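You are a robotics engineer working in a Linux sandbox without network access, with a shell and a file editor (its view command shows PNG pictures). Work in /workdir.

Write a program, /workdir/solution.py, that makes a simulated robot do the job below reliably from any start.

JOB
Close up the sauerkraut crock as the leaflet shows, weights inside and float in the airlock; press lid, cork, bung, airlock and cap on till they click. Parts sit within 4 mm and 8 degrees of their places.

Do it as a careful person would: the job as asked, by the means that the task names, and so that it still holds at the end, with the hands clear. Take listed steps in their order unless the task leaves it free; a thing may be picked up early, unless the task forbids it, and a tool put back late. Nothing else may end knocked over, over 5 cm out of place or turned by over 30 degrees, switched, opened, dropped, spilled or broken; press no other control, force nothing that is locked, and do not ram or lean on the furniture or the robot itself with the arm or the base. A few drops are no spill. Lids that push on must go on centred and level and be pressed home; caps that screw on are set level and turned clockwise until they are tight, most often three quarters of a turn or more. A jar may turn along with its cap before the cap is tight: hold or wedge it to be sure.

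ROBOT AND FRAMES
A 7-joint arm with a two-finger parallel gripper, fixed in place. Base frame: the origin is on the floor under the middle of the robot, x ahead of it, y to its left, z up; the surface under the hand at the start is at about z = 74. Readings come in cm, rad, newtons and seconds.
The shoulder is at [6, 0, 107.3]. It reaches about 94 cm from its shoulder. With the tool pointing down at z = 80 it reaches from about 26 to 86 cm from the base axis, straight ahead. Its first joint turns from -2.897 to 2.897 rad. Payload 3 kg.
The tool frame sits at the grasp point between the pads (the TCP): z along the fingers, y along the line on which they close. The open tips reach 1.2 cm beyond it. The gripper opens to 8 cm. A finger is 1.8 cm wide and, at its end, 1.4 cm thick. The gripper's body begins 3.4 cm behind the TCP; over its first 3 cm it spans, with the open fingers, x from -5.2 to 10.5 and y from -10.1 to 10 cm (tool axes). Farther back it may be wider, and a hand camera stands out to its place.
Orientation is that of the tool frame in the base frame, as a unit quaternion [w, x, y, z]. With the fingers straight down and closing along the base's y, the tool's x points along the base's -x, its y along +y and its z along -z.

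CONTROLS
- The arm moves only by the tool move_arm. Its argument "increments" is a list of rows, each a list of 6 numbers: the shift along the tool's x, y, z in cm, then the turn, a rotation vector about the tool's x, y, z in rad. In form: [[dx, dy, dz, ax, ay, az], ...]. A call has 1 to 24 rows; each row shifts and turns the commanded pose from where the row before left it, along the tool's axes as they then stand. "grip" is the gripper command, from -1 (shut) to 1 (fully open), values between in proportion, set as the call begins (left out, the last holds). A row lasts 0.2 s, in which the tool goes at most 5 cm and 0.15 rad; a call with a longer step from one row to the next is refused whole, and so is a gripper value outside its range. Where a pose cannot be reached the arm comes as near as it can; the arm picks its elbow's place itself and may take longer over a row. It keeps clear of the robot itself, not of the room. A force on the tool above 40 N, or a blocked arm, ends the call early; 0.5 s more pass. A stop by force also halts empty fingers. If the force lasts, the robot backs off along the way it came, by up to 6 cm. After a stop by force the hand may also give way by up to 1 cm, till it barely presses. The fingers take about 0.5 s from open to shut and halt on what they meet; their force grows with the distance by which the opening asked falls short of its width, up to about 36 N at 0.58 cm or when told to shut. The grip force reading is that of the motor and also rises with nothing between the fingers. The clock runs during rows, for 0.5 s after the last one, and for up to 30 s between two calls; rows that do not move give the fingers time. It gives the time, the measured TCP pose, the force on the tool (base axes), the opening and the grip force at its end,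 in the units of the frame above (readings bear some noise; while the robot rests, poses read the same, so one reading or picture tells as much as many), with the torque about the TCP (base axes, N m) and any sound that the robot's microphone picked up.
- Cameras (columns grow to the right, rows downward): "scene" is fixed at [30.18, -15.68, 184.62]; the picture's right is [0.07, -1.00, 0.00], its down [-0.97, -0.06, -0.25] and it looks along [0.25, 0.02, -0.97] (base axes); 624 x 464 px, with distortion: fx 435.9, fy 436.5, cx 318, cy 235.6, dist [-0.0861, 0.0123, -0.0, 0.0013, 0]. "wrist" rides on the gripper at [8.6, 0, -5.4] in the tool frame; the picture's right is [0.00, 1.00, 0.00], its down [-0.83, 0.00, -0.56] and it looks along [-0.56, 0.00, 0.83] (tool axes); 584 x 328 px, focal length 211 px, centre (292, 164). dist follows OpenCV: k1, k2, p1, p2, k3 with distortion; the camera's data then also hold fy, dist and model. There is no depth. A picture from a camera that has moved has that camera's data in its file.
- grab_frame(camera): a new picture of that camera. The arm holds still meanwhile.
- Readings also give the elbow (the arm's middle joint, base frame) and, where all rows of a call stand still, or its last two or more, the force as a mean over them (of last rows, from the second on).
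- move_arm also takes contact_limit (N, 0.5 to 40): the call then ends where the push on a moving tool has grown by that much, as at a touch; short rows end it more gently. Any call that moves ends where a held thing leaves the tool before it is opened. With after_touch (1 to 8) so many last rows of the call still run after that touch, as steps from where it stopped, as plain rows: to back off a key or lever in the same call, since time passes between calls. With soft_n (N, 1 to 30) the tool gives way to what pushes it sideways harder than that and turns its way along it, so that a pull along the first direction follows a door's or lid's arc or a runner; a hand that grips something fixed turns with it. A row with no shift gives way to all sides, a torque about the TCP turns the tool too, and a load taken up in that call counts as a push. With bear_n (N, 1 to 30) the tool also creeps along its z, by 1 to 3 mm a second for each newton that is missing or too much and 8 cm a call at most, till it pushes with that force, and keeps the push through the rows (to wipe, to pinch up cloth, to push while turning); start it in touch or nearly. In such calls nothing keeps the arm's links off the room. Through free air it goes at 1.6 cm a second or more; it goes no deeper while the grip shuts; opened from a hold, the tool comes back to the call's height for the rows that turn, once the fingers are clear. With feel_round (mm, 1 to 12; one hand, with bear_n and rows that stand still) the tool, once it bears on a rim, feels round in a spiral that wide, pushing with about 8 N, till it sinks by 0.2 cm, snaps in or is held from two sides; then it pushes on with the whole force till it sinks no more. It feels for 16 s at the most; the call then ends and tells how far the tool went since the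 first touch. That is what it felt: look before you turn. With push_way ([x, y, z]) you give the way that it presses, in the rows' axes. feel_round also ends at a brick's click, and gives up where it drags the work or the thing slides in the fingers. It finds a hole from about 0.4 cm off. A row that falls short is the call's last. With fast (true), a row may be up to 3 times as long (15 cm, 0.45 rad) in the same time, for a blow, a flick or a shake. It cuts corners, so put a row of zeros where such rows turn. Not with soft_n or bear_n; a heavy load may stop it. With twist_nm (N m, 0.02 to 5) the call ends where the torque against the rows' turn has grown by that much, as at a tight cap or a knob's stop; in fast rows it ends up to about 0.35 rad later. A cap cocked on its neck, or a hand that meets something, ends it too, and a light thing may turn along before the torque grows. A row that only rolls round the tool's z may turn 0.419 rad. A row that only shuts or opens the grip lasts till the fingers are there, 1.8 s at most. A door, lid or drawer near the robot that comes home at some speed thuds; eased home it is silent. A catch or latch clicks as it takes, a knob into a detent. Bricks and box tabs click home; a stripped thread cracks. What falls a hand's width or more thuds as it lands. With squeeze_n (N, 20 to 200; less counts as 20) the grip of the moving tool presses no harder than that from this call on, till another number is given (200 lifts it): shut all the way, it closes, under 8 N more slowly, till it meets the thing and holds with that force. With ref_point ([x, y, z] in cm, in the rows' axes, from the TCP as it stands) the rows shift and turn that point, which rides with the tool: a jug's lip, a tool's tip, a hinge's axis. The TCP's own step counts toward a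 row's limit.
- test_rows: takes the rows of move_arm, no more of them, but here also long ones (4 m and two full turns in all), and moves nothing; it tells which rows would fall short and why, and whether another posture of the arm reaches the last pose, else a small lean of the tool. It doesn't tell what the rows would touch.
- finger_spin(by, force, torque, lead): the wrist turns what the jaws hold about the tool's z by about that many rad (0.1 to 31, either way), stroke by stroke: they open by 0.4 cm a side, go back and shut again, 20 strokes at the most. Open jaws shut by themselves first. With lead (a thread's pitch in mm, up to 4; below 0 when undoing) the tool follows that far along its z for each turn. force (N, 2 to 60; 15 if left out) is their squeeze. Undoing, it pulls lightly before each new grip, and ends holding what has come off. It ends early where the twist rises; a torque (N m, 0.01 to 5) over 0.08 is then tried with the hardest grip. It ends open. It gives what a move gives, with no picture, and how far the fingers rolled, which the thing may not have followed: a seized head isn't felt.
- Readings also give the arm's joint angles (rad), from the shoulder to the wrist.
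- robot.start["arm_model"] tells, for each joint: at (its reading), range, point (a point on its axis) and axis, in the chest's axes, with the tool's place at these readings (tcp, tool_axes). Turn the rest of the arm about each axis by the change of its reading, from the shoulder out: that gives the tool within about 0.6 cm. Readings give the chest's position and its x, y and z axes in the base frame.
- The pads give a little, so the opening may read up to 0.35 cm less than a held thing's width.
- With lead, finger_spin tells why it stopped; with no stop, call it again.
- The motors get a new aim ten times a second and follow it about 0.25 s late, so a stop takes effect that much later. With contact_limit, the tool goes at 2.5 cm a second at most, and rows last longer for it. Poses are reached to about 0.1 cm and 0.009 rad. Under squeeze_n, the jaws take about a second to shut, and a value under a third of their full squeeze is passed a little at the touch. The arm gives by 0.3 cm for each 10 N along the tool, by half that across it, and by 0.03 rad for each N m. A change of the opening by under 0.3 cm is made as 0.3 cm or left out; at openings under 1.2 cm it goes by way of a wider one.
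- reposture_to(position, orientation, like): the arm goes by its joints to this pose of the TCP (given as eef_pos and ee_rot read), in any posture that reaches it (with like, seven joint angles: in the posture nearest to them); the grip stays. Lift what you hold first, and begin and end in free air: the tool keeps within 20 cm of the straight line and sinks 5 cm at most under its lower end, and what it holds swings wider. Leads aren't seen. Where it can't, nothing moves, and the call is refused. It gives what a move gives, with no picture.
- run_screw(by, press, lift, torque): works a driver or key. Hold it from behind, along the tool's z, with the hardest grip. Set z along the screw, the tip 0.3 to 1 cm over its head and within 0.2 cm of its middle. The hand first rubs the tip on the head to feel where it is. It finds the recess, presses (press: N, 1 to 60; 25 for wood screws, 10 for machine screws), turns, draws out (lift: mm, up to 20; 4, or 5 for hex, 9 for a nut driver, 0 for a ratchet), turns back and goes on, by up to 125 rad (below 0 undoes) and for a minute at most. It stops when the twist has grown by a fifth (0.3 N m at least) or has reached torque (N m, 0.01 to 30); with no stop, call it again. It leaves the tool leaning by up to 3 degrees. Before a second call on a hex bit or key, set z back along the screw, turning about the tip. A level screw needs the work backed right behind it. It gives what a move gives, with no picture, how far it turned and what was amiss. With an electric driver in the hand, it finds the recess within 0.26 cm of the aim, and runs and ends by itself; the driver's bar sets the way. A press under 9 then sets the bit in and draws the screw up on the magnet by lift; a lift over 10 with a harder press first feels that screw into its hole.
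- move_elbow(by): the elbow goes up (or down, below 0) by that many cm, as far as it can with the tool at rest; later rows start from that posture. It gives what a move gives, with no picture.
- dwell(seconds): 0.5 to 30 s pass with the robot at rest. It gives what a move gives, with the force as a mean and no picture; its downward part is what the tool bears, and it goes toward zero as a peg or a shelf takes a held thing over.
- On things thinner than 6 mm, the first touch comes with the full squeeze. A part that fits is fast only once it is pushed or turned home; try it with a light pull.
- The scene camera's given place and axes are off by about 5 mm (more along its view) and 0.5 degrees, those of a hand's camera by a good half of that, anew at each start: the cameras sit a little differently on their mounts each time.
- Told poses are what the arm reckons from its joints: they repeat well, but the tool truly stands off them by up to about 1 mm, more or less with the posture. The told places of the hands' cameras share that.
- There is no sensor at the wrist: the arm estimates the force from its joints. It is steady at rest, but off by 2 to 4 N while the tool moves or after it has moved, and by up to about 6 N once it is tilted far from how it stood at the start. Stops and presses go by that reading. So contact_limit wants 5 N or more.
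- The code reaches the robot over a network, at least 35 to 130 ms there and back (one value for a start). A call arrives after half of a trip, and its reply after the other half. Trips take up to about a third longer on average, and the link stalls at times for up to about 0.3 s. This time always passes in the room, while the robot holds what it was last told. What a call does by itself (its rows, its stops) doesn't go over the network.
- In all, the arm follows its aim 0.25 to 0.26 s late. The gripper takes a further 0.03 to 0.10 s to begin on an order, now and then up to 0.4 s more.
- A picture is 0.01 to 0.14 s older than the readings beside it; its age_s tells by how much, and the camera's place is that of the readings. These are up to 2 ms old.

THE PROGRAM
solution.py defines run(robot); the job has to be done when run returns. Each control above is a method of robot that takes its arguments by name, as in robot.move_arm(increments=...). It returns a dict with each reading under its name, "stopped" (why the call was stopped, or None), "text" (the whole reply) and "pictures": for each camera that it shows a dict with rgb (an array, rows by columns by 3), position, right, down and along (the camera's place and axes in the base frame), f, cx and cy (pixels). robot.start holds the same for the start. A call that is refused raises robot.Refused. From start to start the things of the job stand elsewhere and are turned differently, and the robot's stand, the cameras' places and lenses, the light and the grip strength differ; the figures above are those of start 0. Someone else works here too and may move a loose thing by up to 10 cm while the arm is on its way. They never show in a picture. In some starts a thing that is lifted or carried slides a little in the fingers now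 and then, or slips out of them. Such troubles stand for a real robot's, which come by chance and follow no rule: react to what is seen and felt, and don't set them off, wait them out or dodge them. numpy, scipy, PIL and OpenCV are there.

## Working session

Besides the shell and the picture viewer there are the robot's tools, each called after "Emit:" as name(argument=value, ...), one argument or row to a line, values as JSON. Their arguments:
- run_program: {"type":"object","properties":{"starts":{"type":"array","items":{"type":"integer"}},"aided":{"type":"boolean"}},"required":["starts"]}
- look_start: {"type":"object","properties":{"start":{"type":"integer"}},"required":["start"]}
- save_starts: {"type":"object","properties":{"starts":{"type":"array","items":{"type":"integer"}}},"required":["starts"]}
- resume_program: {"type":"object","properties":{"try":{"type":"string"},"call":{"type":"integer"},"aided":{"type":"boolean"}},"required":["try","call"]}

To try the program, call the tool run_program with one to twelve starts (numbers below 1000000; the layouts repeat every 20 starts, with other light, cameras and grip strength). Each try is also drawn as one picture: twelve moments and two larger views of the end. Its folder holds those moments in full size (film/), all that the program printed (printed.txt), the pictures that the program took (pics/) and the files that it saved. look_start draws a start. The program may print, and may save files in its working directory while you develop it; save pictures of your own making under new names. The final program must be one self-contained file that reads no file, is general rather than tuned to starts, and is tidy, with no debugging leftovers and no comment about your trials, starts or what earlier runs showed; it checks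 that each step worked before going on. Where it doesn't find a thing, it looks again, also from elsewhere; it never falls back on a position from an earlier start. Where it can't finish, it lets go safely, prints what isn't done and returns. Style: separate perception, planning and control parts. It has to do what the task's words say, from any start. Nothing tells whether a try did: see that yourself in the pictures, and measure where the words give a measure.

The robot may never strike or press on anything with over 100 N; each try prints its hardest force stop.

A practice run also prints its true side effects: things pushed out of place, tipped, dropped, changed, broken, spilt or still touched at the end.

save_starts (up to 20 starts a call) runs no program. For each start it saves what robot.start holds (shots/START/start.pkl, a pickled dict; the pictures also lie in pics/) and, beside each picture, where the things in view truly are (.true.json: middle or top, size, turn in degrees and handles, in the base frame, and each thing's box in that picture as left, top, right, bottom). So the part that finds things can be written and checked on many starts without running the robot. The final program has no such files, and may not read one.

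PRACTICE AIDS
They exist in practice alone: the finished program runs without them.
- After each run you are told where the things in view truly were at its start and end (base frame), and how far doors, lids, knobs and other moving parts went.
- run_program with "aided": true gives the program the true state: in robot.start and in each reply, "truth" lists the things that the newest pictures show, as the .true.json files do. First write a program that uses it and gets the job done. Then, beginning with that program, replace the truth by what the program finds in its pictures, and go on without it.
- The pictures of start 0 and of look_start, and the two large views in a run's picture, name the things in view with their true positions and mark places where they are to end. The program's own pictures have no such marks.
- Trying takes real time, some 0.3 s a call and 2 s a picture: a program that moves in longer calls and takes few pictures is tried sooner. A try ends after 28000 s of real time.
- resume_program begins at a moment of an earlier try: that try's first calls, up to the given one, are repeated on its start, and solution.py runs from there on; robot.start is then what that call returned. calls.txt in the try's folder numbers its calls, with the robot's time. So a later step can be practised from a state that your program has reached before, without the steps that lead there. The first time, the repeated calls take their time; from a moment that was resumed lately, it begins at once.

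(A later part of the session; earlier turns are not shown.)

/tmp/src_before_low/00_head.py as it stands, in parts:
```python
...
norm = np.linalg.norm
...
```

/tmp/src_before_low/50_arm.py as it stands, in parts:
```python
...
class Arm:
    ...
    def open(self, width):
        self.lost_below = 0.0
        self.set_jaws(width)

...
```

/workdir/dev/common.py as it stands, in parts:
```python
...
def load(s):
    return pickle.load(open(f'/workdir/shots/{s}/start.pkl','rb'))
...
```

Emit:
run_program(
  starts=[100,101,102,103,104,105,106,107,108,109,110,111],
)

```text
start 100: the program ran to its end; ended at 576 s after 386 calls; force stops 0; side effects: none; picture: runs/036_start100/film.png
truly, at the start (base frame, cm): sauerkraut crock middle [44.9, -11.8, 80.0], turned -174.0 degrees; cabbage plate middle [66.7, -22.7, 76.1], turned -179.0 degrees; crock weight middle [53.0, -42.1, 75.6], turned 24.0 degrees; crock weight middle [84.9, -1.8, 75.6], turned -61.0 degrees; airlock float middle [63.8, 32.9, 75.5], turned 179.0 degrees; crock lid middle [66.4, 7.0, 75.8], turned -91.0 degrees; cork middle [78.4, 15.8, 74.9], turned -17.0 degrees; rubber bung middle [54.0, 11.8, 75.5], turned 134.0 degrees; airlock middle [91.8, 13.9, 75.8], turned 124.0 degrees; airlock cap middle [44.5, 10.3, 74.6], turned 118.0 degrees; airlock stand middle [72.0, 26.0, 75.3], turned -90.0 degrees
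truly, at the end (base frame, cm): sauerkraut crock middle [44.9, -11.8, 80.0], turned -174.0 degrees; crock lid middle [44.9, -11.8, 87.0], turned 165.0 degrees; cork middle [40.1, -10.5, 88.4], turned -133.0 degrees; airlock middle [44.9, -11.8, 92.5], turned 22.0 degrees; airlock cap middle [44.9, -11.8, 96.3], turned 86.0 degrees
The crock is closed.

start 101: the program ran to its end; ended at 771 s after 471 calls; force stops 0; side effects: none; picture: runs/036_start101/film.png
truly, at the start (base frame, cm): sauerkraut crock middle [46.3, 53.5, 80.0], turned -45.0 degrees; cabbage plate middle [40.7, 34.9, 76.1], turned 125.0 degrees; crock weight middle [65.3, 22.3, 75.6], turned -64.0 degrees; crock weight middle [63.4, 43.6, 75.6], turned -67.0 degrees; airlock float middle [14.7, 45.1, 75.5], turned 94.0 degrees; crock lid middle [27.5, 47.5, 75.8], turned 135.0 degrees; cork middle [1.8, 69.2, 74.9], turned -88.0 degrees; rubber bung middle [3.9, 57.4, 75.5], turned 133.0 degrees; airlock middle [58.3, 71.1, 75.8], turned 32.0 degrees; airlock cap middle [11.0, 83.9, 74.6], turned -19.0 degrees
truly, at the end (base frame, cm): sauerkraut crock middle [46.3, 53.5, 80.0], turned -45.0 degrees; crock lid middle [46.3, 53.5, 87.0], turned 180.0 degrees; cork middle [41.4, 53.5, 88.4], turned 137.0 degrees; airlock cap middle [46.3, 53.5, 96.3], turned -49.0 degrees
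The first weight: it has moved.
The crock is closed.

start 102: the program ran to its end; ended at 575 s after 390 calls; force stops 0; side effects: none; picture: runs/036_start102/film.png
truly, at the start (base frame, cm): sauerkraut crock middle [56.5, -5.4, 80.0], turned 98.0 degrees; cabbage plate middle [49.0, -26.0, 76.1], turned -153.0 degrees; crock weight middle [69.5, -35.2, 75.6], turned -38.0 degrees; crock weight middle [75.5, -12.1, 75.6], turned 107.0 degrees; airlock float middle [75.0, 24.6, 75.5], turned 104.0 degrees; crock lid middle [60.8, 14.4, 75.8], turned -163.0 degrees; cork middle [62.4, 32.0, 74.9], turned -156.0 degrees; rubber bung middle [74.4, 9.3, 75.5], turned 70.0 degrees; airlock middle [57.3, 40.9, 75.8], turned -72.0 degrees; airlock cap middle [46.3, 18.9, 74.6], turned 32.0 degrees
truly, at the end (base frame, cm): crock lid middle [56.5, -5.4, 87.0], turned 120.0 degrees; cork middle [54.0, -1.2, 88.4], turned 77.0 degrees; airlock cap middle [56.5, -5.4, 96.3], turned 2.0 degrees
The first weight: it has moved.
The crock is closed.

start 103: the program ran to its end; ended at 534 s after 381 calls; force stops 0; side effects: none; picture: runs/036_start103/film.png
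truly, at the start (base frame, cm): sauerkraut crock middle [64.9, -4.7, 80.0], turned -103.0 degrees; cabbage plate middle [45.2, -16.3, 76.1], turned -35.0 degrees; crock weight middle [71.2, -40.2, 75.6], turned 173.0 degrees; crock weight middle [72.3, -27.9, 75.6], turned -82.0 degrees; airlock float middle [51.2, 9.8, 75.5], turned -71.0 degrees; crock lid middle [66.6, 14.5, 75.8], turned -98.0 degrees; cork middle [47.8, 20.2, 74.9], turned -163.0 degrees; rubber bung middle [88.5, 20.1, 75.5], turned -149.0 degrees; airlock middle [55.6, 31.9, 75.8], turned -16.0 degrees; airlock cap middle [74.1, 42.1, 74.6], turned -132.0 degrees
truly, at the end (base frame, cm): sauerkraut crock middle [64.9, -4.7, 80.0], turned -103.0 degrees; crock lid middle [64.9, -4.7, 87.0], turned 119.0 degrees; cork middle [62.5, -0.5, 88.4], turned 105.0 degrees; rubber bung middle [64.9, -4.7, 88.8], turned 150.0 degrees; airlock middle [64.9, -4.7, 92.5], turned 113.0 degrees; airlock cap middle [64.9, -4.7, 96.3], turned -164.0 degrees; leaflet middle [90.9, -23.1, 87.3], turned -84.0 degrees; airlock stand middle [72.0, 31.0, 75.3], turned -90.0 degrees
The crock is closed.

start 104: the program ran to its end; ended at 749 s after 513 calls; force stops 0; side effects: none; picture: runs/036_start104/film.png
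truly, at the start (base frame, cm): sauerkraut crock middle [53.4, 1.2, 80.0], turned 7.0 degrees; cabbage plate middle [53.7, -17.5, 76.1], turned -118.0 degrees; crock weight middle [65.8, -36.9, 75.6], turned 174.0 degrees; crock weight middle [74.1, -11.7, 75.6], turned -114.0 degrees; airlock float middle [76.1, 9.6, 75.5], turned -93.0 degrees; crock lid middle [63.9, 27.1, 75.8], turned -89.0 degrees; cork middle [67.8, 9.8, 74.9], turned 23.0 degrees; rubber bung middle [44.0, 40.8, 75.5], turned -19.0 degrees; airlock middle [42.9, 15.2, 75.8], turned -178.0 degrees; airlock cap middle [59.0, 48.4, 74.6], turned -179.0 degrees
truly, at the end (base frame, cm): sauerkraut crock middle [53.4, 1.2, 80.0], turned 7.0 degrees; crock lid middle [53.4, 1.2, 87.0], turned -149.0 degrees; cork middle [49.2, -1.4, 88.4], turned -104.0 degrees; rubber bung middle [53.4, 1.2, 88.8], turned -62.0 degrees; airlock middle [53.4, 1.2, 92.5], turned 130.0 degrees; airlock cap middle [53.4, 1.2, 96.3], turned 137.0 degrees
The first weight: it has moved.
The cork: it doesn't go in.
The crock is closed.

start 105: the program ran to its end; ended at 556 s after 381 calls; force stops 0; side effects: none; picture: runs/036_start105/film.png
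truly, at the start (base frame, cm): sauerkraut crock middle [56.2, -3.6, 80.0], turned -90.0 degrees; cabbage plate middle [51.9, -26.6, 76.1], turned 76.0 degrees; crock weight middle [60.0, -43.1, 75.6], turned -152.0 degrees; crock weight middle [70.8, -17.9, 75.6], turned 84.0 degrees; airlock float middle [63.4, 32.2, 75.5], turned 156.0 degrees; crock lid middle [59.9, 17.6, 75.8], turned -92.0 degrees; cork middle [45.9, 37.3, 74.9], turned 175.0 degrees; rubber bung middle [46.4, 21.2, 75.5], turned 66.0 degrees; airlock middle [74.9, 3.5, 75.8], turned 26.0 degrees; airlock cap middle [72.6, 46.6, 74.6], turned 28.0 degrees
truly, at the end (base frame, cm): sauerkraut crock middle [56.2, -3.6, 80.0], turned -90.0 degrees; crock lid middle [56.2, -3.6, 87.0], turned -135.0 degrees; cork middle [52.8, -7.1, 88.4], turned -90.0 degrees; airlock middle [56.2, -3.6, 92.5], turned 70.0 degrees; airlock cap middle [56.2, -3.6, 96.3], turned -22.0 degrees
The crock is closed.

start 106: the program ran to its end; ended at 621 s after 416 calls; force stops 0; side effects: none; picture: runs/036_start106/film.png
truly, at the start (base frame, cm): sauerkraut crock middle [55.4, 39.2, 80.0], turned -40.0 degrees; cabbage plate middle [62.5, 13.1, 76.1], turned -29.0 degrees; crock weight middle [90.0, 11.3, 75.6], turned -128.0 degrees; crock weight middle [83.3, 28.7, 75.6], turned -97.0 degrees; airlock float middle [47.7, 53.4, 75.5], turned -53.0 degrees; crock lid middle [11.1, 55.8, 75.8], turned -88.0 degrees; cork middle [46.7, 59.3, 74.9], turned 74.0 degrees; rubber bung middle [30.6, 47.5, 75.5], turned -21.0 degrees; airlock middle [38.8, 56.4, 75.8], turned 74.0 degrees; airlock cap middle [31.7, 65.7, 74.6], turned 34.0 degrees
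truly, at the end (base frame, cm): crock lid middle [55.4, 39.2, 87.0], turned -135.0 degrees; cork middle [51.9, 35.7, 88.4], turned 179.0 degrees; airlock cap middle [55.4, 39.2, 96.3], turned 4.0 degrees; leaflet middle [89.5, 52.0, 87.3], turned -39.0 degrees
The first weight: the hand can't bring it to its place in this grip.
The crock is closed.

start 107: the program ran to its end; ended at 628 s after 436 calls; force stops 0; side effects: none; picture: runs/036_start107/film.png
truly, at the start (base frame, cm): sauerkraut crock middle [70.4, 10.7, 80.0], turned 89.0 degrees; cabbage plate middle [47.9, -11.6, 76.1], turned 96.0 degrees; crock weight middle [56.9, -34.8, 75.6], turned -61.0 degrees; crock weight middle [72.5, -14.8, 75.6], turned -129.0 degrees; airlock float middle [53.5, 43.4, 75.5], turned -61.0 degrees; crock lid middle [44.6, 22.0, 75.8], turned 102.0 degrees; cork middle [49.5, 0.7, 74.9], turned -46.0 degrees; rubber bung middle [63.7, 38.1, 75.5], turned -122.0 degrees; airlock middle [74.3, 42.6, 78.0], turned 84.0 degrees; airlock cap middle [74.7, 24.2, 74.6], turned 113.0 degrees
truly, at the end (base frame, cm): sauerkraut crock middle [70.4, 10.7, 80.0], turned 89.0 degrees; crock lid middle [70.4, 10.7, 87.0], turned -118.0 degrees; cork middle [68.1, 6.3, 88.4], turned -131.0 degrees; airlock cap middle [70.4, 10.7, 96.3], turned 79.0 degrees; airlock stand middle [76.9, 38.6, 75.3], turned -63.0 degrees
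The first weight: it slipped out of the fingers.
The crock is closed.

start 108: the program ran to its end; ended at 559 s after 378 calls; force stops 1, the hardest at 40 N; side effects: none; picture: runs/036_start108/film.png
truly, at the start (base frame, cm): sauerkraut crock middle [71.2, -8.3, 80.0], turned 11.0 degrees; cabbage plate middle [67.9, -33.1, 76.1], turned 156.0 degrees; crock weight middle [54.0, -53.1, 75.6], turned -14.0 degrees; crock weight middle [48.7, -15.4, 75.6], turned 96.0 degrees; airlock float middle [58.9, -7.4, 75.5], turned 76.0 degrees; crock lid middle [65.9, 11.5, 75.8], turned -99.0 degrees; cork middle [56.4, 28.8, 74.9], turned -1.0 degrees; rubber bung middle [35.7, 15.9, 75.5], turned -165.0 degrees; airlock middle [49.1, 16.1, 75.8], turned 20.0 degrees; airlock cap middle [40.6, 0.8, 74.6], turned 42.0 degrees
truly, at the end (base frame, cm): sauerkraut crock middle [71.2, -8.3, 80.0], turned 11.0 degrees; crock lid middle [71.2, -8.3, 87.0], turned 119.0 degrees; cork middle [68.9, -4.1, 88.4], turned 119.0 degrees; rubber bung middle [71.2, -8.3, 88.8], turned 118.0 degrees; airlock middle [71.2, -8.3, 92.5], turned -141.0 degrees; airlock cap middle [71.2, -8.3, 96.3], turned 25.0 degrees; leaflet middle [93.0, -33.1, 87.3], turned -86.0 degrees; airlock stand middle [72.0, 26.0, 75.3], turned -90.0 degrees
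The crock is closed.

start 109: the program ran to its end; ended at 543 s after 373 calls; force stops 0; side effects: none; picture: runs/036_start109/film.png
truly, at the start (base frame, cm): sauerkraut crock middle [59.9, -6.8, 80.0], turned -99.0 degrees; cabbage plate middle [52.9, -29.0, 76.1], turned -98.0 degrees; crock weight middle [67.5, -50.5, 75.6], turned 115.0 degrees; crock weight middle [71.6, -25.8, 75.6], turned -169.0 degrees; airlock float middle [75.2, -4.9, 75.5], turned 116.0 degrees; crock lid middle [55.4, 16.5, 75.8], turned -47.0 degrees; cork middle [70.7, 18.7, 74.9], turned -55.0 degrees; rubber bung middle [84.1, 17.2, 75.5], turned -38.0 degrees; airlock middle [42.2, 35.6, 75.8], turned 146.0 degrees; airlock cap middle [75.6, 10.0, 74.6], turned -124.0 degrees; airlock stand middle [72.0, 31.0, 75.3], turned -90.0 degrees
truly, at the end (base frame, cm): crock lid middle [59.9, -6.8, 87.0], turned 151.0 degrees; cork middle [55.6, -4.4, 88.4], turned 101.0 degrees; airlock cap middle [59.9, -6.8, 96.3], turned -139.0 degrees; leaflet middle [91.0, -18.2, 87.3], turned -87.0 degrees
The crock is closed.

start 110: the program ran to its end; ended at 633 s after 413 calls; force stops 0; side effects: none; picture: runs/036_start110/film.png
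truly, at the start (base frame, cm): sauerkraut crock middle [58.9, 30.4, 80.0], turned 96.0 degrees; cabbage plate middle [71.1, 11.6, 76.1], turned -45.0 degrees; crock weight middle [83.3, 4.9, 75.6], turned -130.0 degrees; crock weight middle [82.3, 25.7, 75.6], turned -37.0 degrees; airlock float middle [49.3, 66.8, 75.5], turned 149.0 degrees; crock lid middle [66.3, 54.2, 75.8], turned 150.0 degrees; cork middle [34.8, 46.1, 74.9], turned 93.0 degrees; rubber bung middle [36.9, 56.7, 75.5], turned 23.0 degrees; airlock middle [44.6, 38.9, 75.8], turned -132.0 degrees; airlock cap middle [41.0, 63.2, 74.6], turned -47.0 degrees
truly, at the end (base frame, cm): sauerkraut crock middle [58.9, 30.4, 80.0], turned 96.0 degrees; crock lid middle [58.9, 30.4, 87.0], turned -104.0 degrees; cork middle [57.7, 25.6, 88.4], turned -103.0 degrees; rubber bung middle [58.9, 30.4, 88.8], turned -4.0 degrees; airlock middle [58.9, 30.4, 92.5], turned -148.0 degrees; airlock cap middle [58.9, 30.4, 96.3], turned -74.0 degrees; airlock stand middle [49.2, 45.8, 75.3], turned -70.0 degrees
The crock is closed.

start 111: the program ran to its end; ended at 741 s after 478 calls; force stops 0; side effects: none; picture: runs/036_start111/film.png
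truly, at the start (base frame, cm): sauerkraut crock middle [67.5, -2.7, 80.0], turned 4.0 degrees; cabbage plate middle [46.8, -24.8, 76.1], turned -46.0 degrees; crock weight middle [71.6, -45.0, 75.6], turned 143.0 degrees; crock weight middle [73.3, -22.4, 75.6], turned 43.0 degrees; airlock float middle [60.6, 8.9, 75.5], turned -63.0 degrees; crock lid middle [74.8, 18.9, 75.8], turned -24.0 degrees; cork middle [46.8, 8.9, 74.9], turned 62.0 degrees; rubber bung middle [67.1, 50.6, 75.5], turned 57.0 degrees; airlock middle [89.3, 26.1, 75.8], turned 0.0 degrees; airlock cap middle [52.6, 27.4, 74.6], turned -75.0 degrees
truly, at the end (base frame, cm): sauerkraut crock middle [67.5, -2.7, 80.0], turned 4.0 degrees; crock lid middle [67.5, -2.7, 87.0], turned -135.0 degrees; cork middle [64.1, -6.2, 88.4], turned -153.0 degrees; airlock cap middle [67.5, -2.7, 96.3], turned -104.0 degrees; leaflet middle [93.8, -16.0, 87.3], turned -87.0 degrees
The bung: it slipped out of the fingers.
The crock is closed.
```

```bash
cd /workdir; ls runs/036_start100; ls runs/036_start100/pics | wc -l; ls runs/036_start100/pics | head; ls runs/036_start100/film; sed -n 1,12p runs/036_start100/calls.txt | cut -c1-250; grep -c "heard" runs/036_start1*/calls.txt; cat dev/chk.py; cat runs/036_start100/pics/$(ls runs/036_start100/pics | grep json | sed -n 20p)
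```

```text
calls.txt
film
film.png
pics
printed.txt
solution.py
130
000_scene.json
000_scene.png
000_wrist.json
000_wrist.png
007_wrist.json
007_wrist.png
010_wrist.json
010_wrist.png
014_wrist.json
014_wrist.png
00_0s.png
01_25s.png
02_75s.png
03_96s.png
04_121s.png
05_153s.png
06_191s.png
07_247s.png
08_308s.png
09_381s.png
10_471s.png
11_576s.png
1 1.4 s move_arm
2 3.1 s reposture_to
3 4.6 s reposture_to
4 6.2 s reposture_to
5 7.3 s dwell
6 7.4 s grab_frame
7 9.0 s reposture_to
8 10.1 s dwell
9 10.3 s grab_frame
10 11.9 s reposture_to
11 13.1 s dwell
12 13.2 s grab_frame
runs/036_start100/calls.txt:0
runs/036_start101/calls.txt:0
runs/036_start102/calls.txt:0
runs/036_start103/calls.txt:0
runs/036_start104/calls.txt:0
runs/036_start105/calls.txt:0
runs/036_start106/calls.txt:0
runs/036_start107/calls.txt:0
runs/036_start108/calls.txt:0
runs/036_start109/calls.txt:0
runs/036_start110/calls.txt:0
runs/036_start111/calls.txt:0
"""Per run: last true offset of each part from its place (mm: lateral/vertical, tilt), snaps, pecks."""
import sys,glob,pickle,re,os
import numpy as np
N={'cabbage plate':('pl',82.5,0),'crock weight':('w',82.5,3.12),'crock lid':('lid',87.0,0),'cork':('ck',88.4,4.9),'rubber bung':('bg',88.8,0),'airlock':('al',92.5,0),'airlock float':('fl',94.1,0),'airlock cap':('cp',96.3,0)}
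for p in sys.argv[1:]:
  for path in sorted(glob.glob(f'/workdir/runs/{p}*'),key=lambda s:(s[:17],int(s.split('start')[-1]))):
    if not os.path.exists(path+'/log.pkl'): continue
    L=pickle.load(open(path+'/log.pkl','rb')); tr=open(path+'/trace.txt').read(); last={}; crock=None
    for d in L['pics']:
        for t in d['truth']:
            if t['name']=='sauerkraut crock': crock=np.array(t['centre'])
        ws=[]
        for t in d['truth']:
            if t['name'] in N and crock is not None:
                k,z,r=N[t['name']]; c=np.array(t['centre']); e=(np.hypot(*(c-crock)[:2])-r,c[2]-z,t['tilt'],t['yaw'])
                if k=='w':
                    if abs(e[1])<1: ws.append(e)
                else: last[k]=e
        if len(ws)==2: last['w1'],last['w2']=ws
    bad=[k for k,e in last.items() if abs(e[0])>.35 or abs(e[1])>.25 or e[2]>4]
    s=' '.join(f'{k}{10*e[0]:.0f}'+(f'/{10*e[1]:.0f}' if abs(e[1])>.05 else '')+(f't{e[2]}' if e[2]>1 else '') for k,e in sorted(last.items()))
    dy=((last['w1'][3]-last['w2'][3])%360-180) if 'w1' in last else None
    pk={}
    for m in re.finditer(r'> feel_for_hole ([a-z ]+)\n(.*?)(?=> send_home|< insert|> line_up|!!)',tr,re.S): pk.setdefault(m[1].split()[-1][:2],[]).append(m[2].count('note_touch'))
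    print(path[14:].replace('_start',' s'),'BAD' if bad else 'ok',bad or '',s,'dyaw',dy,'seam',((last['lid'][3]-last['w1'][3]+90)%180-90) if 'w1' in last and 'lid' in last else None,'snaps',tr.count('heard: snap'),'pecks',' '.join(k+','.join(map(str,v)) for k,v in pk.items() if v!=[1]*len(v)),'thumb',tr.count('> thumb_press'),'park',tr.count('> park'))
{"position": [47.72, -0.69, 97.01], "right": [0.9652, -0.2616, 0.0041], "down": [-0.221, -0.807, 0.5476], "along": [-0.14, -0.5294, -0.8368], "f": 210.8, "cx": 292.0, "cy": 164.0, "age_s": 0.023}
```

View /workdir/runs/036_start106/film.png

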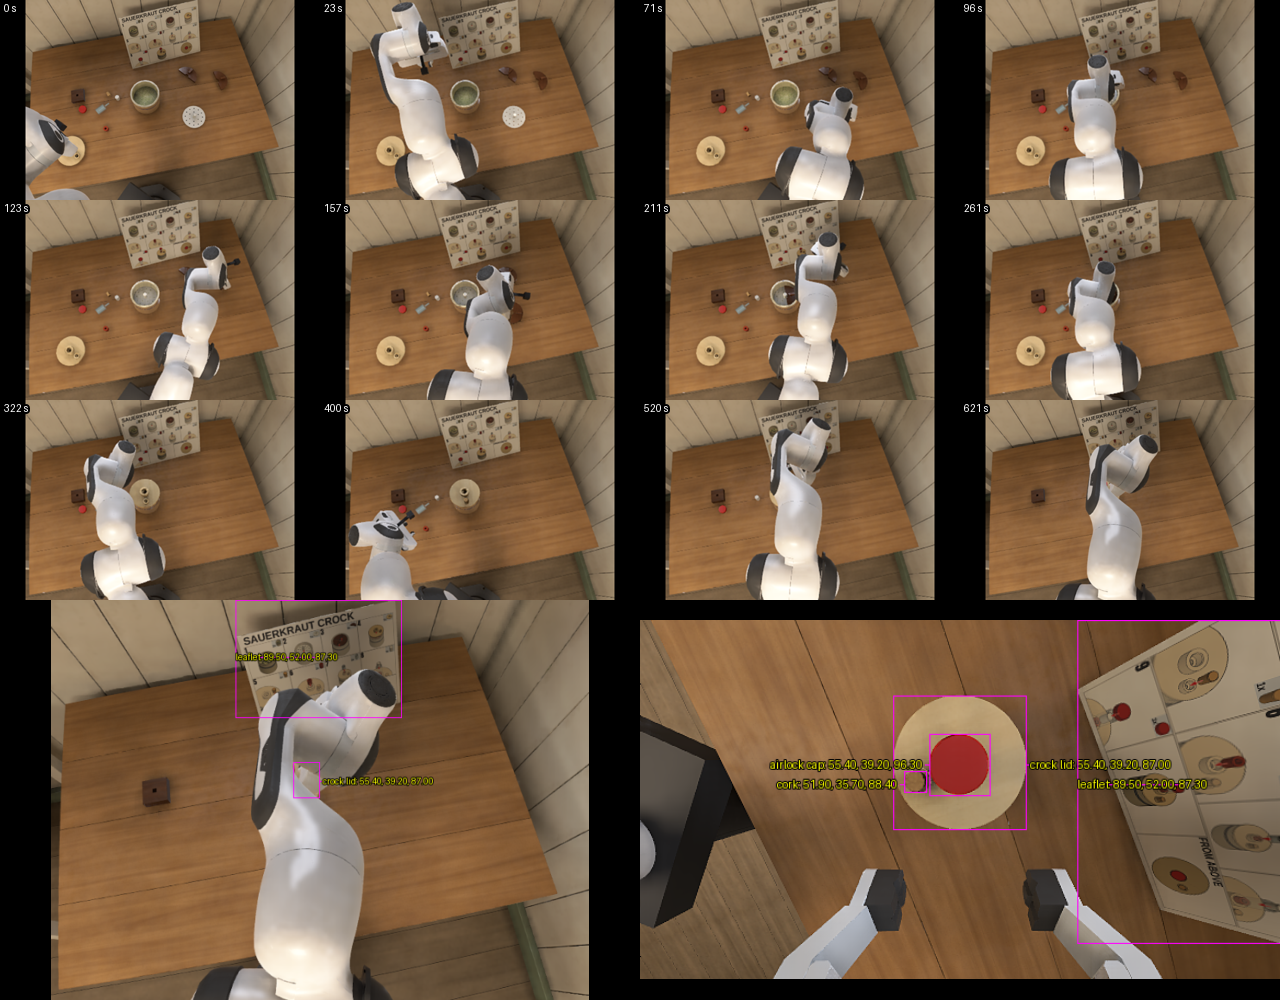

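```bash
cd /workdir; cat > dev/hidden.py <<'EOF'
"""Crops of the program's own inspection pictures: after the second weight, and after the float."""
import sys,glob,json,os
import numpy as np, cv2
def crops(path,crock):
    out={}
    for f in sorted(glob.glob(path+'/pics/*_wrist.json')):
        c=json.load(open(f)); p=np.array(c['position']); R=np.array([c['right'],c['down'],c['along']])
        ray=np.array([0,-0.15,1.]); ray/=np.linalg.norm(ray)
        for d in (18,22,26):
            t=p+d*(R.T@ray); off=np.hypot(*(t[:2]-crock))
            if abs(t[2]-82.5)<0.8 and 2.2<off<4.2: out.setdefault('w',[]).append((f,c,np.r_[crock,82.5],8.5))
            if abs(t[2]-94.1)<0.8 and off<1.0: out.setdefault('f',[]).append((f,c,np.r_[crock,96],3.2))
    res=[]
    for k in 'wf':
        if k not in out: res.append(np.zeros((210,210,3),np.uint8)); continue
        f,c,P,r=out[k][-1]; R=np.array([c['right'],c['down'],c['along']]); l=R@(P-c['position'])
        u=c['f']*l[:2]/l[2]+[c['cx'],c['cy']]; h=c['f']*r/l[2]
        im=cv2.imread(f[:-5]+'.png'); s=105/h
        im=cv2.warpAffine(im,np.array([[s,0,105-s*u[0]],[0,s,105-s*u[1]]]),(210,210),flags=cv2.INTER_CUBIC)
        cv2.putText(im,path.split('start')[-1]+' #'+os.path.basename(f)[:3],(3,14),0,0.5,(0,255,255),1); res.append(im)
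    return np.hstack(res)
run=sys.argv[1]; items=[a.split(':') for a in sys.argv[2:]]
tiles=[crops(f'/workdir/runs/{run}_start{s}',np.array([float(x),float(y)])) for s,x,y in items]
while len(tiles)%3: tiles.append(tiles[0]*0)
cv2.imwrite('/workdir/view/t.png',np.vstack([np.hstack(tiles[i:i+3]) for i in range(0,len(tiles),3)]))
EOF
python dev/hidden.py 036 100:44.9:-11.8 101:46.3:53.5 102:56.5:-5.4 103:64.9:-4.7 104:53.4:1.2 105:56.2:-3.6 106:55.4:39.2 107:70.4:10.7 108:71.2:-8.3 109:59.9:-6.8 110:58.9:30.4 111:67.5:-2.7
```

```text
(no output)
```

View /workdir/view/t.png

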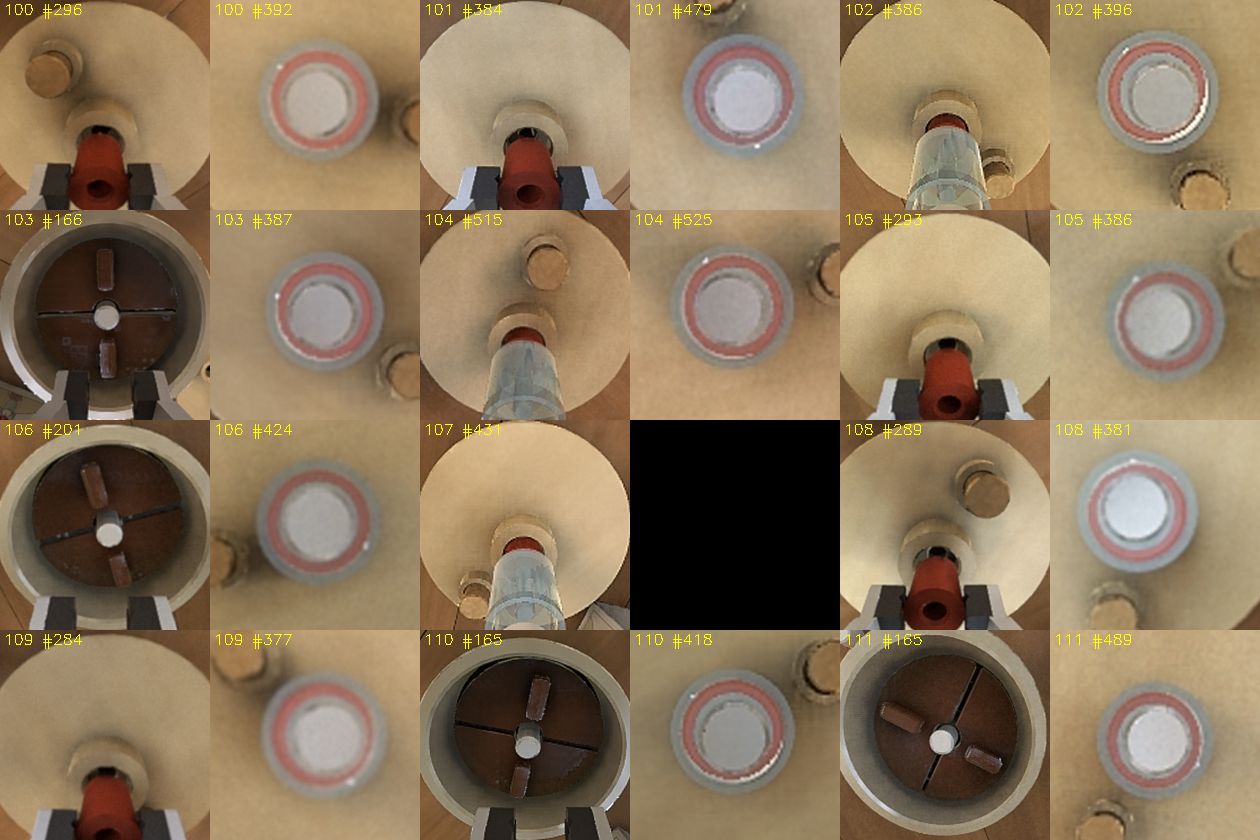

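```bash
cd /workdir; python - <<'EOF'
s=open('dev/hidden.py').read()
s=s.replace("""if abs(t[2]-82.5)<0.8 and 2.2<off<4.2: out""","""if abs(t[2]-82.5)<0.8 and 2.2<off<4.2 and dark(f,c,crock): out""")
s=s.replace("if abs(t[2]-94.1)<0.8 and off<1.0:","if abs(t[2]-94.1)<1.3 and off<1.3:")
s=s.replace("def crops(","""def dark(f,c,crock):
    R=np.array([c['right'],c['down'],c['along']]); a=np.arange(24)/24*2*np.pi
    l=(np.c_[crock[0]+4*np.cos(a),crock[1]+4*np.sin(a),a*0+82.5]-c['position'])@R.T
    u=(c['f']*l[:,:2]/l[:,2:]+[c['cx'],c['cy']]).astype(int); im=cv2.imread(f[:-5]+'.png')
    return np.percentile(im[u[:,1].clip(0,327),u[:,0].clip(0,583),1],75)<80
def crops(""")
open('dev/hidden.py','w').write(s)
EOF
python dev/hidden.py 036 100:44.9:-11.8 101:46.3:53.5 102:56.5:-5.4 103:64.9:-4.7 104:53.4:1.2 105:56.2:-3.6 106:55.4:39.2 107:70.4:10.7 108:71.2:-8.3 109:59.9:-6.8 110:58.9:30.4 111:67.5:-2.7; ls runs/036_start107/pics | grep png | tail -12; cat runs/036_start107/printed.txt
```

```text
405_wrist.png
411_wrist.png
420_wrist.png
428_wrist.png
431_wrist.png
440_wrist.png
446_wrist.png
454_wrist.png
463_wrist.png
467_wrist.png
470_wrist.png
482_wrist.png
The first weight: it slipped out of the fingers.
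The crock is closed.
```

View /workdir/view/t.png

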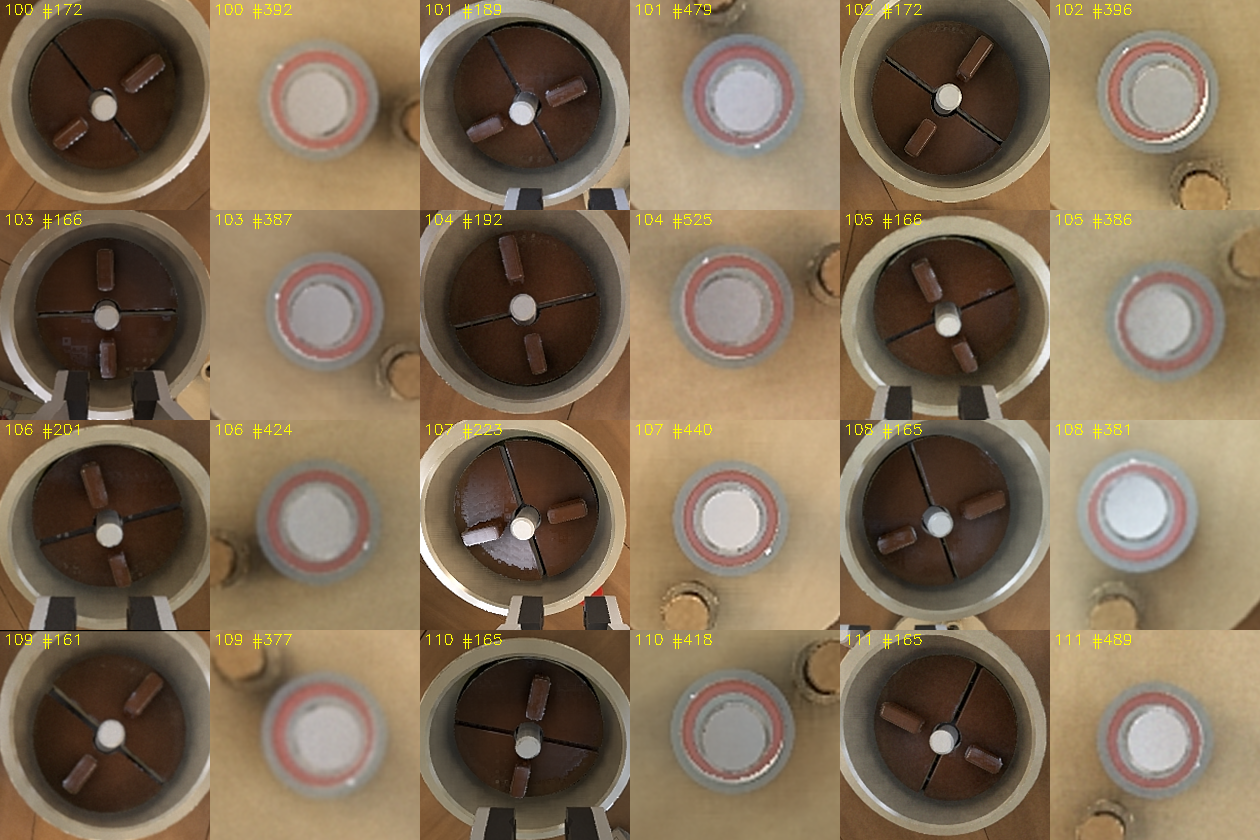

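Emit:
run_program(
  starts=[112,113,114,115,116,117,118,119,220,221,222,223],
)

```text
start 112: the program ran to its end; ended at 700 s after 460 calls; force stops 0; side effects: none; picture: runs/037_start112/film.png
truly, at the start (base frame, cm): sauerkraut crock middle [58.2, 7.2, 80.0], turned 87.0 degrees; cabbage plate middle [55.8, -12.6, 76.1], turned -134.0 degrees; crock weight middle [70.0, -27.8, 75.6], turned -1.0 degrees; crock weight middle [72.3, -2.1, 75.6], turned -95.0 degrees; airlock float middle [84.2, 11.1, 75.5], turned -142.0 degrees; crock lid middle [47.5, 31.1, 75.8], turned -100.0 degrees; cork middle [53.5, 47.1, 74.9], turned 3.0 degrees; rubber bung middle [58.6, 45.6, 75.5], turned -108.0 degrees; airlock middle [64.6, 20.3, 75.8], turned 77.0 degrees; airlock cap middle [91.1, 23.2, 74.6], turned 39.0 degrees
truly, at the end (base frame, cm): sauerkraut crock middle [58.2, 7.2, 80.0], turned 87.0 degrees; crock lid middle [58.2, 7.2, 87.0], turned -119.0 degrees; cork middle [55.8, 2.9, 88.4], turned -67.0 degrees; rubber bung middle [58.2, 7.2, 88.8], turned -136.0 degrees; airlock middle [58.2, 7.2, 92.5], turned 120.0 degrees; airlock cap middle [58.2, 7.2, 96.3], turned -94.0 degrees; airlock stand middle [72.0, 41.0, 75.3], turned -90.0 degrees
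The first weight: it slipped out of the fingers.
The airlock: it slipped out of the fingers.
The crock is closed.

start 113: the program ran to its end; ended at 592 s after 417 calls; force stops 0; side effects: none; picture: runs/037_start113/film.png
truly, at the start (base frame, cm): sauerkraut crock middle [65.3, -2.4, 80.0], turned -93.0 degrees; cabbage plate middle [64.5, -22.1, 76.1], turned 82.0 degrees; crock weight middle [65.4, -41.5, 75.6], turned -104.0 degrees; crock weight middle [79.9, 22.6, 75.6], turned -112.0 degrees; airlock float middle [56.9, 20.1, 75.5], turned -106.0 degrees; crock lid middle [42.6, 17.6, 75.8], turned -61.0 degrees; cork middle [58.9, 11.6, 74.9], turned -103.0 degrees; rubber bung middle [70.5, 19.1, 75.5], turned -25.0 degrees; airlock middle [72.2, 47.2, 75.8], turned -162.0 degrees; airlock cap middle [47.8, 36.9, 74.6], turned 136.0 degrees; airlock stand middle [72.0, 36.0, 75.3], turned -90.0 degrees
truly, at the end (base frame, cm): sauerkraut crock middle [65.3, -2.4, 80.0], turned -93.0 degrees; crock lid middle [65.3, -2.4, 87.0], turned 119.0 degrees; cork middle [63.0, 1.9, 88.4], turned 149.0 degrees; airlock middle [65.3, -2.4, 92.5], turned 53.0 degrees; airlock cap middle [65.3, -2.4, 96.3], turned 89.0 degrees; leaflet middle [94.1, -20.3, 87.3], turned -97.0 degrees
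The crock is closed.

start 114: the program ran to its end; ended at 685 s after 442 calls; force stops 0; side effects: none; picture: runs/037_start114/film.png
truly, at the start (base frame, cm): sauerkraut crock middle [84.5, 10.5, 80.0], turned -90.0 degrees; cabbage plate middle [45.3, -18.5, 76.1], turned -168.0 degrees; crock weight middle [59.6, -49.6, 75.6], turned 135.0 degrees; crock weight middle [74.0, -24.6, 75.6], turned 83.0 degrees; airlock float middle [58.3, 11.5, 75.5], turned -123.0 degrees; crock lid middle [53.8, -1.3, 75.8], turned -175.0 degrees; cork middle [47.6, 14.3, 74.9], turned -123.0 degrees; rubber bung middle [52.8, 34.4, 75.5], turned 70.0 degrees; airlock middle [85.1, 23.5, 75.8], turned -93.0 degrees; airlock cap middle [70.5, 13.3, 74.6], turned -147.0 degrees
truly, at the end (base frame, cm): sauerkraut crock middle [84.5, 10.5, 80.0], turned -90.0 degrees; crock lid middle [84.5, 10.5, 87.0], turned 180.0 degrees; cork middle [79.6, 10.5, 88.4], turned 137.0 degrees; rubber bung middle [84.5, 10.5, 88.8], turned 104.0 degrees; airlock middle [84.5, 10.5, 92.5], turned -132.0 degrees; airlock cap middle [84.5, 10.5, 96.3], turned -171.0 degrees; airlock stand middle [72.0, 26.0, 75.3], turned -90.0 degrees
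The plate: it has moved.
The crock is closed.

start 115: the program ran to its end; ended at 614 s after 399 calls; force stops 0; side effects: none; picture: runs/037_start115/film.png
truly, at the start (base frame, cm): sauerkraut crock middle [58.7, 37.5, 80.0], turned -45.0 degrees; cabbage plate middle [67.7, 22.8, 76.1], turned 27.0 degrees; crock weight middle [74.5, 7.3, 75.6], turned 18.0 degrees; crock weight middle [78.8, 37.4, 75.6], turned 145.0 degrees; airlock float middle [18.7, 45.5, 75.5], turned -141.0 degrees; crock lid middle [44.9, 52.7, 75.8], turned -152.0 degrees; cork middle [22.6, 65.0, 74.9], turned -130.0 degrees; rubber bung middle [25.2, 53.7, 75.5], turned 119.0 degrees; airlock middle [66.4, 58.0, 75.8], turned 2.0 degrees; airlock cap middle [32.9, 61.5, 74.6], turned 98.0 degrees
truly, at the end (base frame, cm): sauerkraut crock middle [58.7, 37.5, 80.0], turned -45.0 degrees; crock lid middle [58.7, 37.5, 87.0], turned -134.0 degrees; cork middle [55.3, 33.9, 88.4], turned 172.0 degrees; airlock cap middle [58.7, 37.5, 96.3], turned 76.0 degrees; airlock stand middle [39.6, 69.3, 75.3], turned -45.0 degrees
The crock is closed.

start 116: the program ran to its end; ended at 611 s after 428 calls; force stops 1, the hardest at 40 N; side effects: none; picture: runs/037_start116/film.png
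truly, at the start (base frame, cm): sauerkraut crock middle [64.8, -10.2, 80.0], turned -91.0 degrees; cabbage plate middle [57.0, -27.9, 76.1], turned -79.0 degrees; crock weight middle [63.3, -45.8, 75.6], turned 39.0 degrees; crock weight middle [72.8, -31.6, 75.6], turned -75.0 degrees; airlock float middle [64.4, 37.8, 75.5], turned -76.0 degrees; crock lid middle [71.3, 7.6, 75.8], turned 2.0 degrees; cork middle [57.1, 6.4, 74.9], turned 178.0 degrees; rubber bung middle [58.9, 33.1, 75.5], turned -103.0 degrees; airlock middle [83.9, 19.7, 75.8], turned 87.0 degrees; airlock cap middle [43.0, 5.5, 74.6], turned -144.0 degrees
truly, at the end (base frame, cm): sauerkraut crock middle [64.8, -10.2, 80.0], turned -91.0 degrees; airlock float middle [64.8, -10.2, 94.1], turned -121.0 degrees; crock lid middle [64.8, -10.2, 87.0], turned -135.0 degrees; cork middle [61.3, -13.7, 88.4], turned -136.0 degrees; rubber bung middle [64.8, -10.2, 88.8], turned -148.0 degrees; airlock middle [64.8, -10.2, 92.5], turned -67.0 degrees; airlock cap middle [64.8, -10.2, 96.3], turned -159.0 degrees; leaflet middle [92.5, -31.3, 87.3], turned -83.0 degrees
The plate: it has moved.
The crock is closed.

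start 117: the program ran to its end; ended at 618 s after 438 calls; force stops 0; side effects: none; picture: runs/037_start117/film.png
truly, at the start (base frame, cm): sauerkraut crock middle [59.8, -1.3, 80.0], turned 107.0 degrees; cabbage plate middle [62.3, -40.4, 76.1], turned 136.0 degrees; crock weight middle [76.6, -38.8, 75.6], turned -90.0 degrees; crock weight middle [71.4, -22.7, 75.6], turned -89.0 degrees; airlock float middle [83.1, -0.2, 75.5], turned -128.0 degrees; crock lid middle [51.8, 36.9, 75.8], turned 23.0 degrees; cork middle [44.7, 11.4, 74.9], turned 101.0 degrees; rubber bung middle [65.6, 25.9, 75.5], turned -94.0 degrees; airlock middle [78.5, -9.9, 75.8], turned 42.0 degrees; airlock cap middle [84.9, 8.7, 74.6], turned 57.0 degrees
truly, at the end (base frame, cm): sauerkraut crock middle [59.8, -1.3, 80.0], turned 107.0 degrees; crock lid middle [59.8, -1.3, 87.0], turned 119.0 degrees; cork middle [57.4, 3.0, 88.4], turned 135.0 degrees; rubber bung middle [59.8, -1.3, 88.8], turned -124.0 degrees; airlock middle [59.8, -1.3, 92.5], turned 85.0 degrees; airlock cap middle [59.8, -1.3, 96.3], turned 22.0 degrees; airlock stand middle [72.0, 26.0, 75.3], turned -90.0 degrees
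The cap: the fingers missed it.
The crock is closed.

start 118: the program ran to its end; ended at 583 s after 416 calls; force stops 0; side effects: none; picture: runs/037_start118/film.png
truly, at the start (base frame, cm): sauerkraut crock middle [64.7, -5.0, 80.0], turned 88.0 degrees; cabbage plate middle [43.0, -1.3, 76.1], turned -56.0 degrees; crock weight middle [67.7, -40.9, 75.6], turned -74.0 degrees; crock weight middle [41.7, -22.1, 75.6], turned -153.0 degrees; airlock float middle [56.9, 31.3, 75.5], turned 51.0 degrees; crock lid middle [79.4, 14.1, 75.8], turned -95.0 degrees; cork middle [60.1, 43.7, 74.9], turned 124.0 degrees; rubber bung middle [58.0, 24.4, 75.5], turned 51.0 degrees; airlock middle [42.0, 32.5, 75.8], turned -140.0 degrees; airlock cap middle [76.4, 42.5, 74.6], turned 144.0 degrees
truly, at the end (base frame, cm): sauerkraut crock middle [64.7, -5.0, 80.0], turned 88.0 degrees; crock lid middle [64.7, -5.0, 87.0], turned -136.0 degrees; cork middle [61.2, -8.4, 88.4], turned -90.0 degrees; rubber bung middle [64.7, -5.0, 88.8], turned 21.0 degrees; airlock middle [64.7, -5.0, 92.5], turned 109.0 degrees; airlock cap middle [64.7, -5.0, 96.3], turned 101.0 degrees; leaflet middle [93.9, -19.0, 87.3], turned -91.0 degrees
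The lid: it has moved.
The cap: it slipped out of the fingers.
The crock is closed.

start 119: the program ran to its end; ended at 662 s after 411 calls; force stops 0; side effects: none; picture: runs/037_start119/film.png
truly, at the start (base frame, cm): sauerkraut crock middle [67.5, -12.9, 80.0], turned 7.0 degrees; cabbage plate middle [50.8, -35.0, 76.1], turned 75.0 degrees; crock weight middle [69.2, -48.1, 75.6], turned -152.0 degrees; crock weight middle [51.7, -18.3, 75.6], turned -104.0 degrees; airlock float middle [46.1, 5.6, 75.5], turned 18.0 degrees; crock lid middle [84.0, 17.4, 75.8], turned -88.0 degrees; cork middle [55.1, -4.9, 74.9], turned -74.0 degrees; rubber bung middle [36.7, 19.0, 75.5], turned -2.0 degrees; airlock middle [64.7, -0.8, 75.8], turned -94.0 degrees; airlock cap middle [80.7, 34.6, 74.6], turned 172.0 degrees
truly, at the end (base frame, cm): crock lid middle [67.5, -12.9, 87.0], turned -133.0 degrees; cork middle [64.1, -16.5, 88.4], turned -147.0 degrees; airlock cap middle [67.5, -12.9, 96.3], turned 127.0 degrees; leaflet middle [93.2, -16.6, 87.3], turned -91.0 degrees
The crock is closed.

start 220: the program ran to its end; ended at 578 s after 406 calls; force stops 1, the hardest at 40 N; side effects: none; picture: runs/037_start220/film.png
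truly, at the start (base frame, cm): sauerkraut crock middle [44.9, -11.8, 80.0], turned -174.0 degrees; cabbage plate middle [66.7, -22.7, 76.1], turned -179.0 degrees; crock weight middle [53.0, -42.1, 75.6], turned 24.0 degrees; crock weight middle [84.9, -1.8, 75.6], turned -61.0 degrees; airlock float middle [63.8, 32.9, 75.5], turned 179.0 degrees; crock lid middle [66.4, 7.0, 75.8], turned -91.0 degrees; cork middle [78.4, 15.8, 74.9], turned -17.0 degrees; rubber bung middle [54.0, 11.8, 75.5], turned 134.0 degrees; airlock middle [91.8, 13.9, 75.8], turned 124.0 degrees; airlock cap middle [44.5, 10.3, 74.6], turned 118.0 degrees; airlock stand middle [72.0, 26.0, 75.3], turned -90.0 degrees
truly, at the end (base frame, cm): sauerkraut crock middle [44.9, -11.8, 80.0], turned -174.0 degrees; crock lid middle [44.9, -11.8, 87.0], turned 166.0 degrees; cork middle [40.1, -10.7, 88.4], turned -134.0 degrees; airlock middle [44.9, -11.8, 92.5], turned 23.0 degrees; airlock cap middle [44.9, -11.8, 96.3], turned 74.0 degrees
The bung: it has moved.
The crock is closed.

start 221: the program ran to its end; ended at 750 s after 472 calls; force stops 0; side effects: none; picture: runs/037_start221/film.png
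truly, at the start (base frame, cm): sauerkraut crock middle [46.3, 53.5, 80.0], turned -45.0 degrees; cabbage plate middle [40.7, 34.9, 76.1], turned 125.0 degrees; crock weight middle [65.3, 22.3, 75.6], turned -64.0 degrees; crock weight middle [63.4, 43.6, 75.6], turned -67.0 degrees; airlock float middle [14.7, 45.1, 75.5], turned 94.0 degrees; crock lid middle [27.5, 47.5, 75.8], turned 135.0 degrees; cork middle [1.8, 69.2, 74.9], turned -88.0 degrees; rubber bung middle [3.9, 57.4, 75.5], turned 133.0 degrees; airlock middle [58.3, 71.1, 75.8], turned 32.0 degrees; airlock cap middle [11.0, 83.9, 74.6], turned -19.0 degrees
truly, at the end (base frame, cm): sauerkraut crock middle [46.3, 53.5, 80.0], turned -45.0 degrees; crock lid middle [46.3, 53.5, 87.0], turned 180.0 degrees; cork middle [41.4, 53.5, 88.4], turned 143.0 degrees; airlock cap middle [46.3, 53.5, 96.3], turned -50.0 degrees
The plate: it slipped out of the fingers.
The crock is closed.

start 222: the program ran to its end; ended at 650 s after 449 calls; force stops 1, the hardest at 40 N; side effects: none; picture: runs/037_start222/film.png
truly, at the start (base frame, cm): sauerkraut crock middle [56.5, -5.4, 80.0], turned 98.0 degrees; cabbage plate middle [49.0, -26.0, 76.1], turned -153.0 degrees; crock weight middle [69.5, -35.2, 75.6], turned -38.0 degrees; crock weight middle [75.5, -12.1, 75.6], turned 107.0 degrees; airlock float middle [75.0, 24.6, 75.5], turned 104.0 degrees; crock lid middle [60.8, 14.4, 75.8], turned -163.0 degrees; cork middle [62.4, 32.0, 74.9], turned -156.0 degrees; rubber bung middle [74.4, 9.3, 75.5], turned 70.0 degrees; airlock middle [57.3, 40.9, 75.8], turned -72.0 degrees; airlock cap middle [46.3, 18.9, 74.6], turned 32.0 degrees
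truly, at the end (base frame, cm): sauerkraut crock middle [56.5, -5.4, 80.0], turned 98.0 degrees; crock lid middle [56.5, -5.4, 87.0], turned 120.0 degrees; cork middle [54.0, -1.1, 88.4], turned 76.0 degrees; airlock middle [56.5, -5.4, 92.5], turned -109.0 degrees; airlock cap middle [56.5, -5.4, 96.3], turned 2.0 degrees
The plate: it has moved.
The airlock: it slipped out of the fingers.
The crock is closed.

start 223: the program ran to its end; ended at 535 s after 373 calls; force stops 0; side effects: none; picture: runs/037_start223/film.png
truly, at the start (base frame, cm): sauerkraut crock middle [64.9, -4.7, 80.0], turned -103.0 degrees; cabbage plate middle [45.2, -16.3, 76.1], turned -35.0 degrees; crock weight middle [71.2, -40.2, 75.6], turned 173.0 degrees; crock weight middle [72.3, -27.9, 75.6], turned -82.0 degrees; airlock float middle [51.2, 9.8, 75.5], turned -71.0 degrees; crock lid middle [66.6, 14.5, 75.8], turned -98.0 degrees; cork middle [47.8, 20.2, 74.9], turned -163.0 degrees; rubber bung middle [88.5, 20.1, 75.5], turned -149.0 degrees; airlock middle [55.6, 31.9, 75.8], turned -16.0 degrees; airlock cap middle [74.1, 42.1, 74.6], turned -132.0 degrees
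truly, at the end (base frame, cm): sauerkraut crock middle [64.9, -4.7, 80.0], turned -103.0 degrees; airlock float middle [65.1, -4.6, 94.1], turned -70.0 degrees; crock lid middle [64.9, -4.7, 87.0], turned 120.0 degrees; cork middle [62.5, -0.5, 88.4], turned 115.0 degrees; rubber bung middle [64.9, -4.7, 88.8], turned 166.0 degrees; airlock middle [64.9, -4.7, 92.5], turned 115.0 degrees; airlock cap middle [64.9, -4.7, 96.3], turned -162.0 degrees; leaflet middle [90.9, -23.1, 87.3], turned -84.0 degrees; airlock stand middle [72.0, 31.0, 75.3], turned -90.0 degrees
The crock is closed.
```

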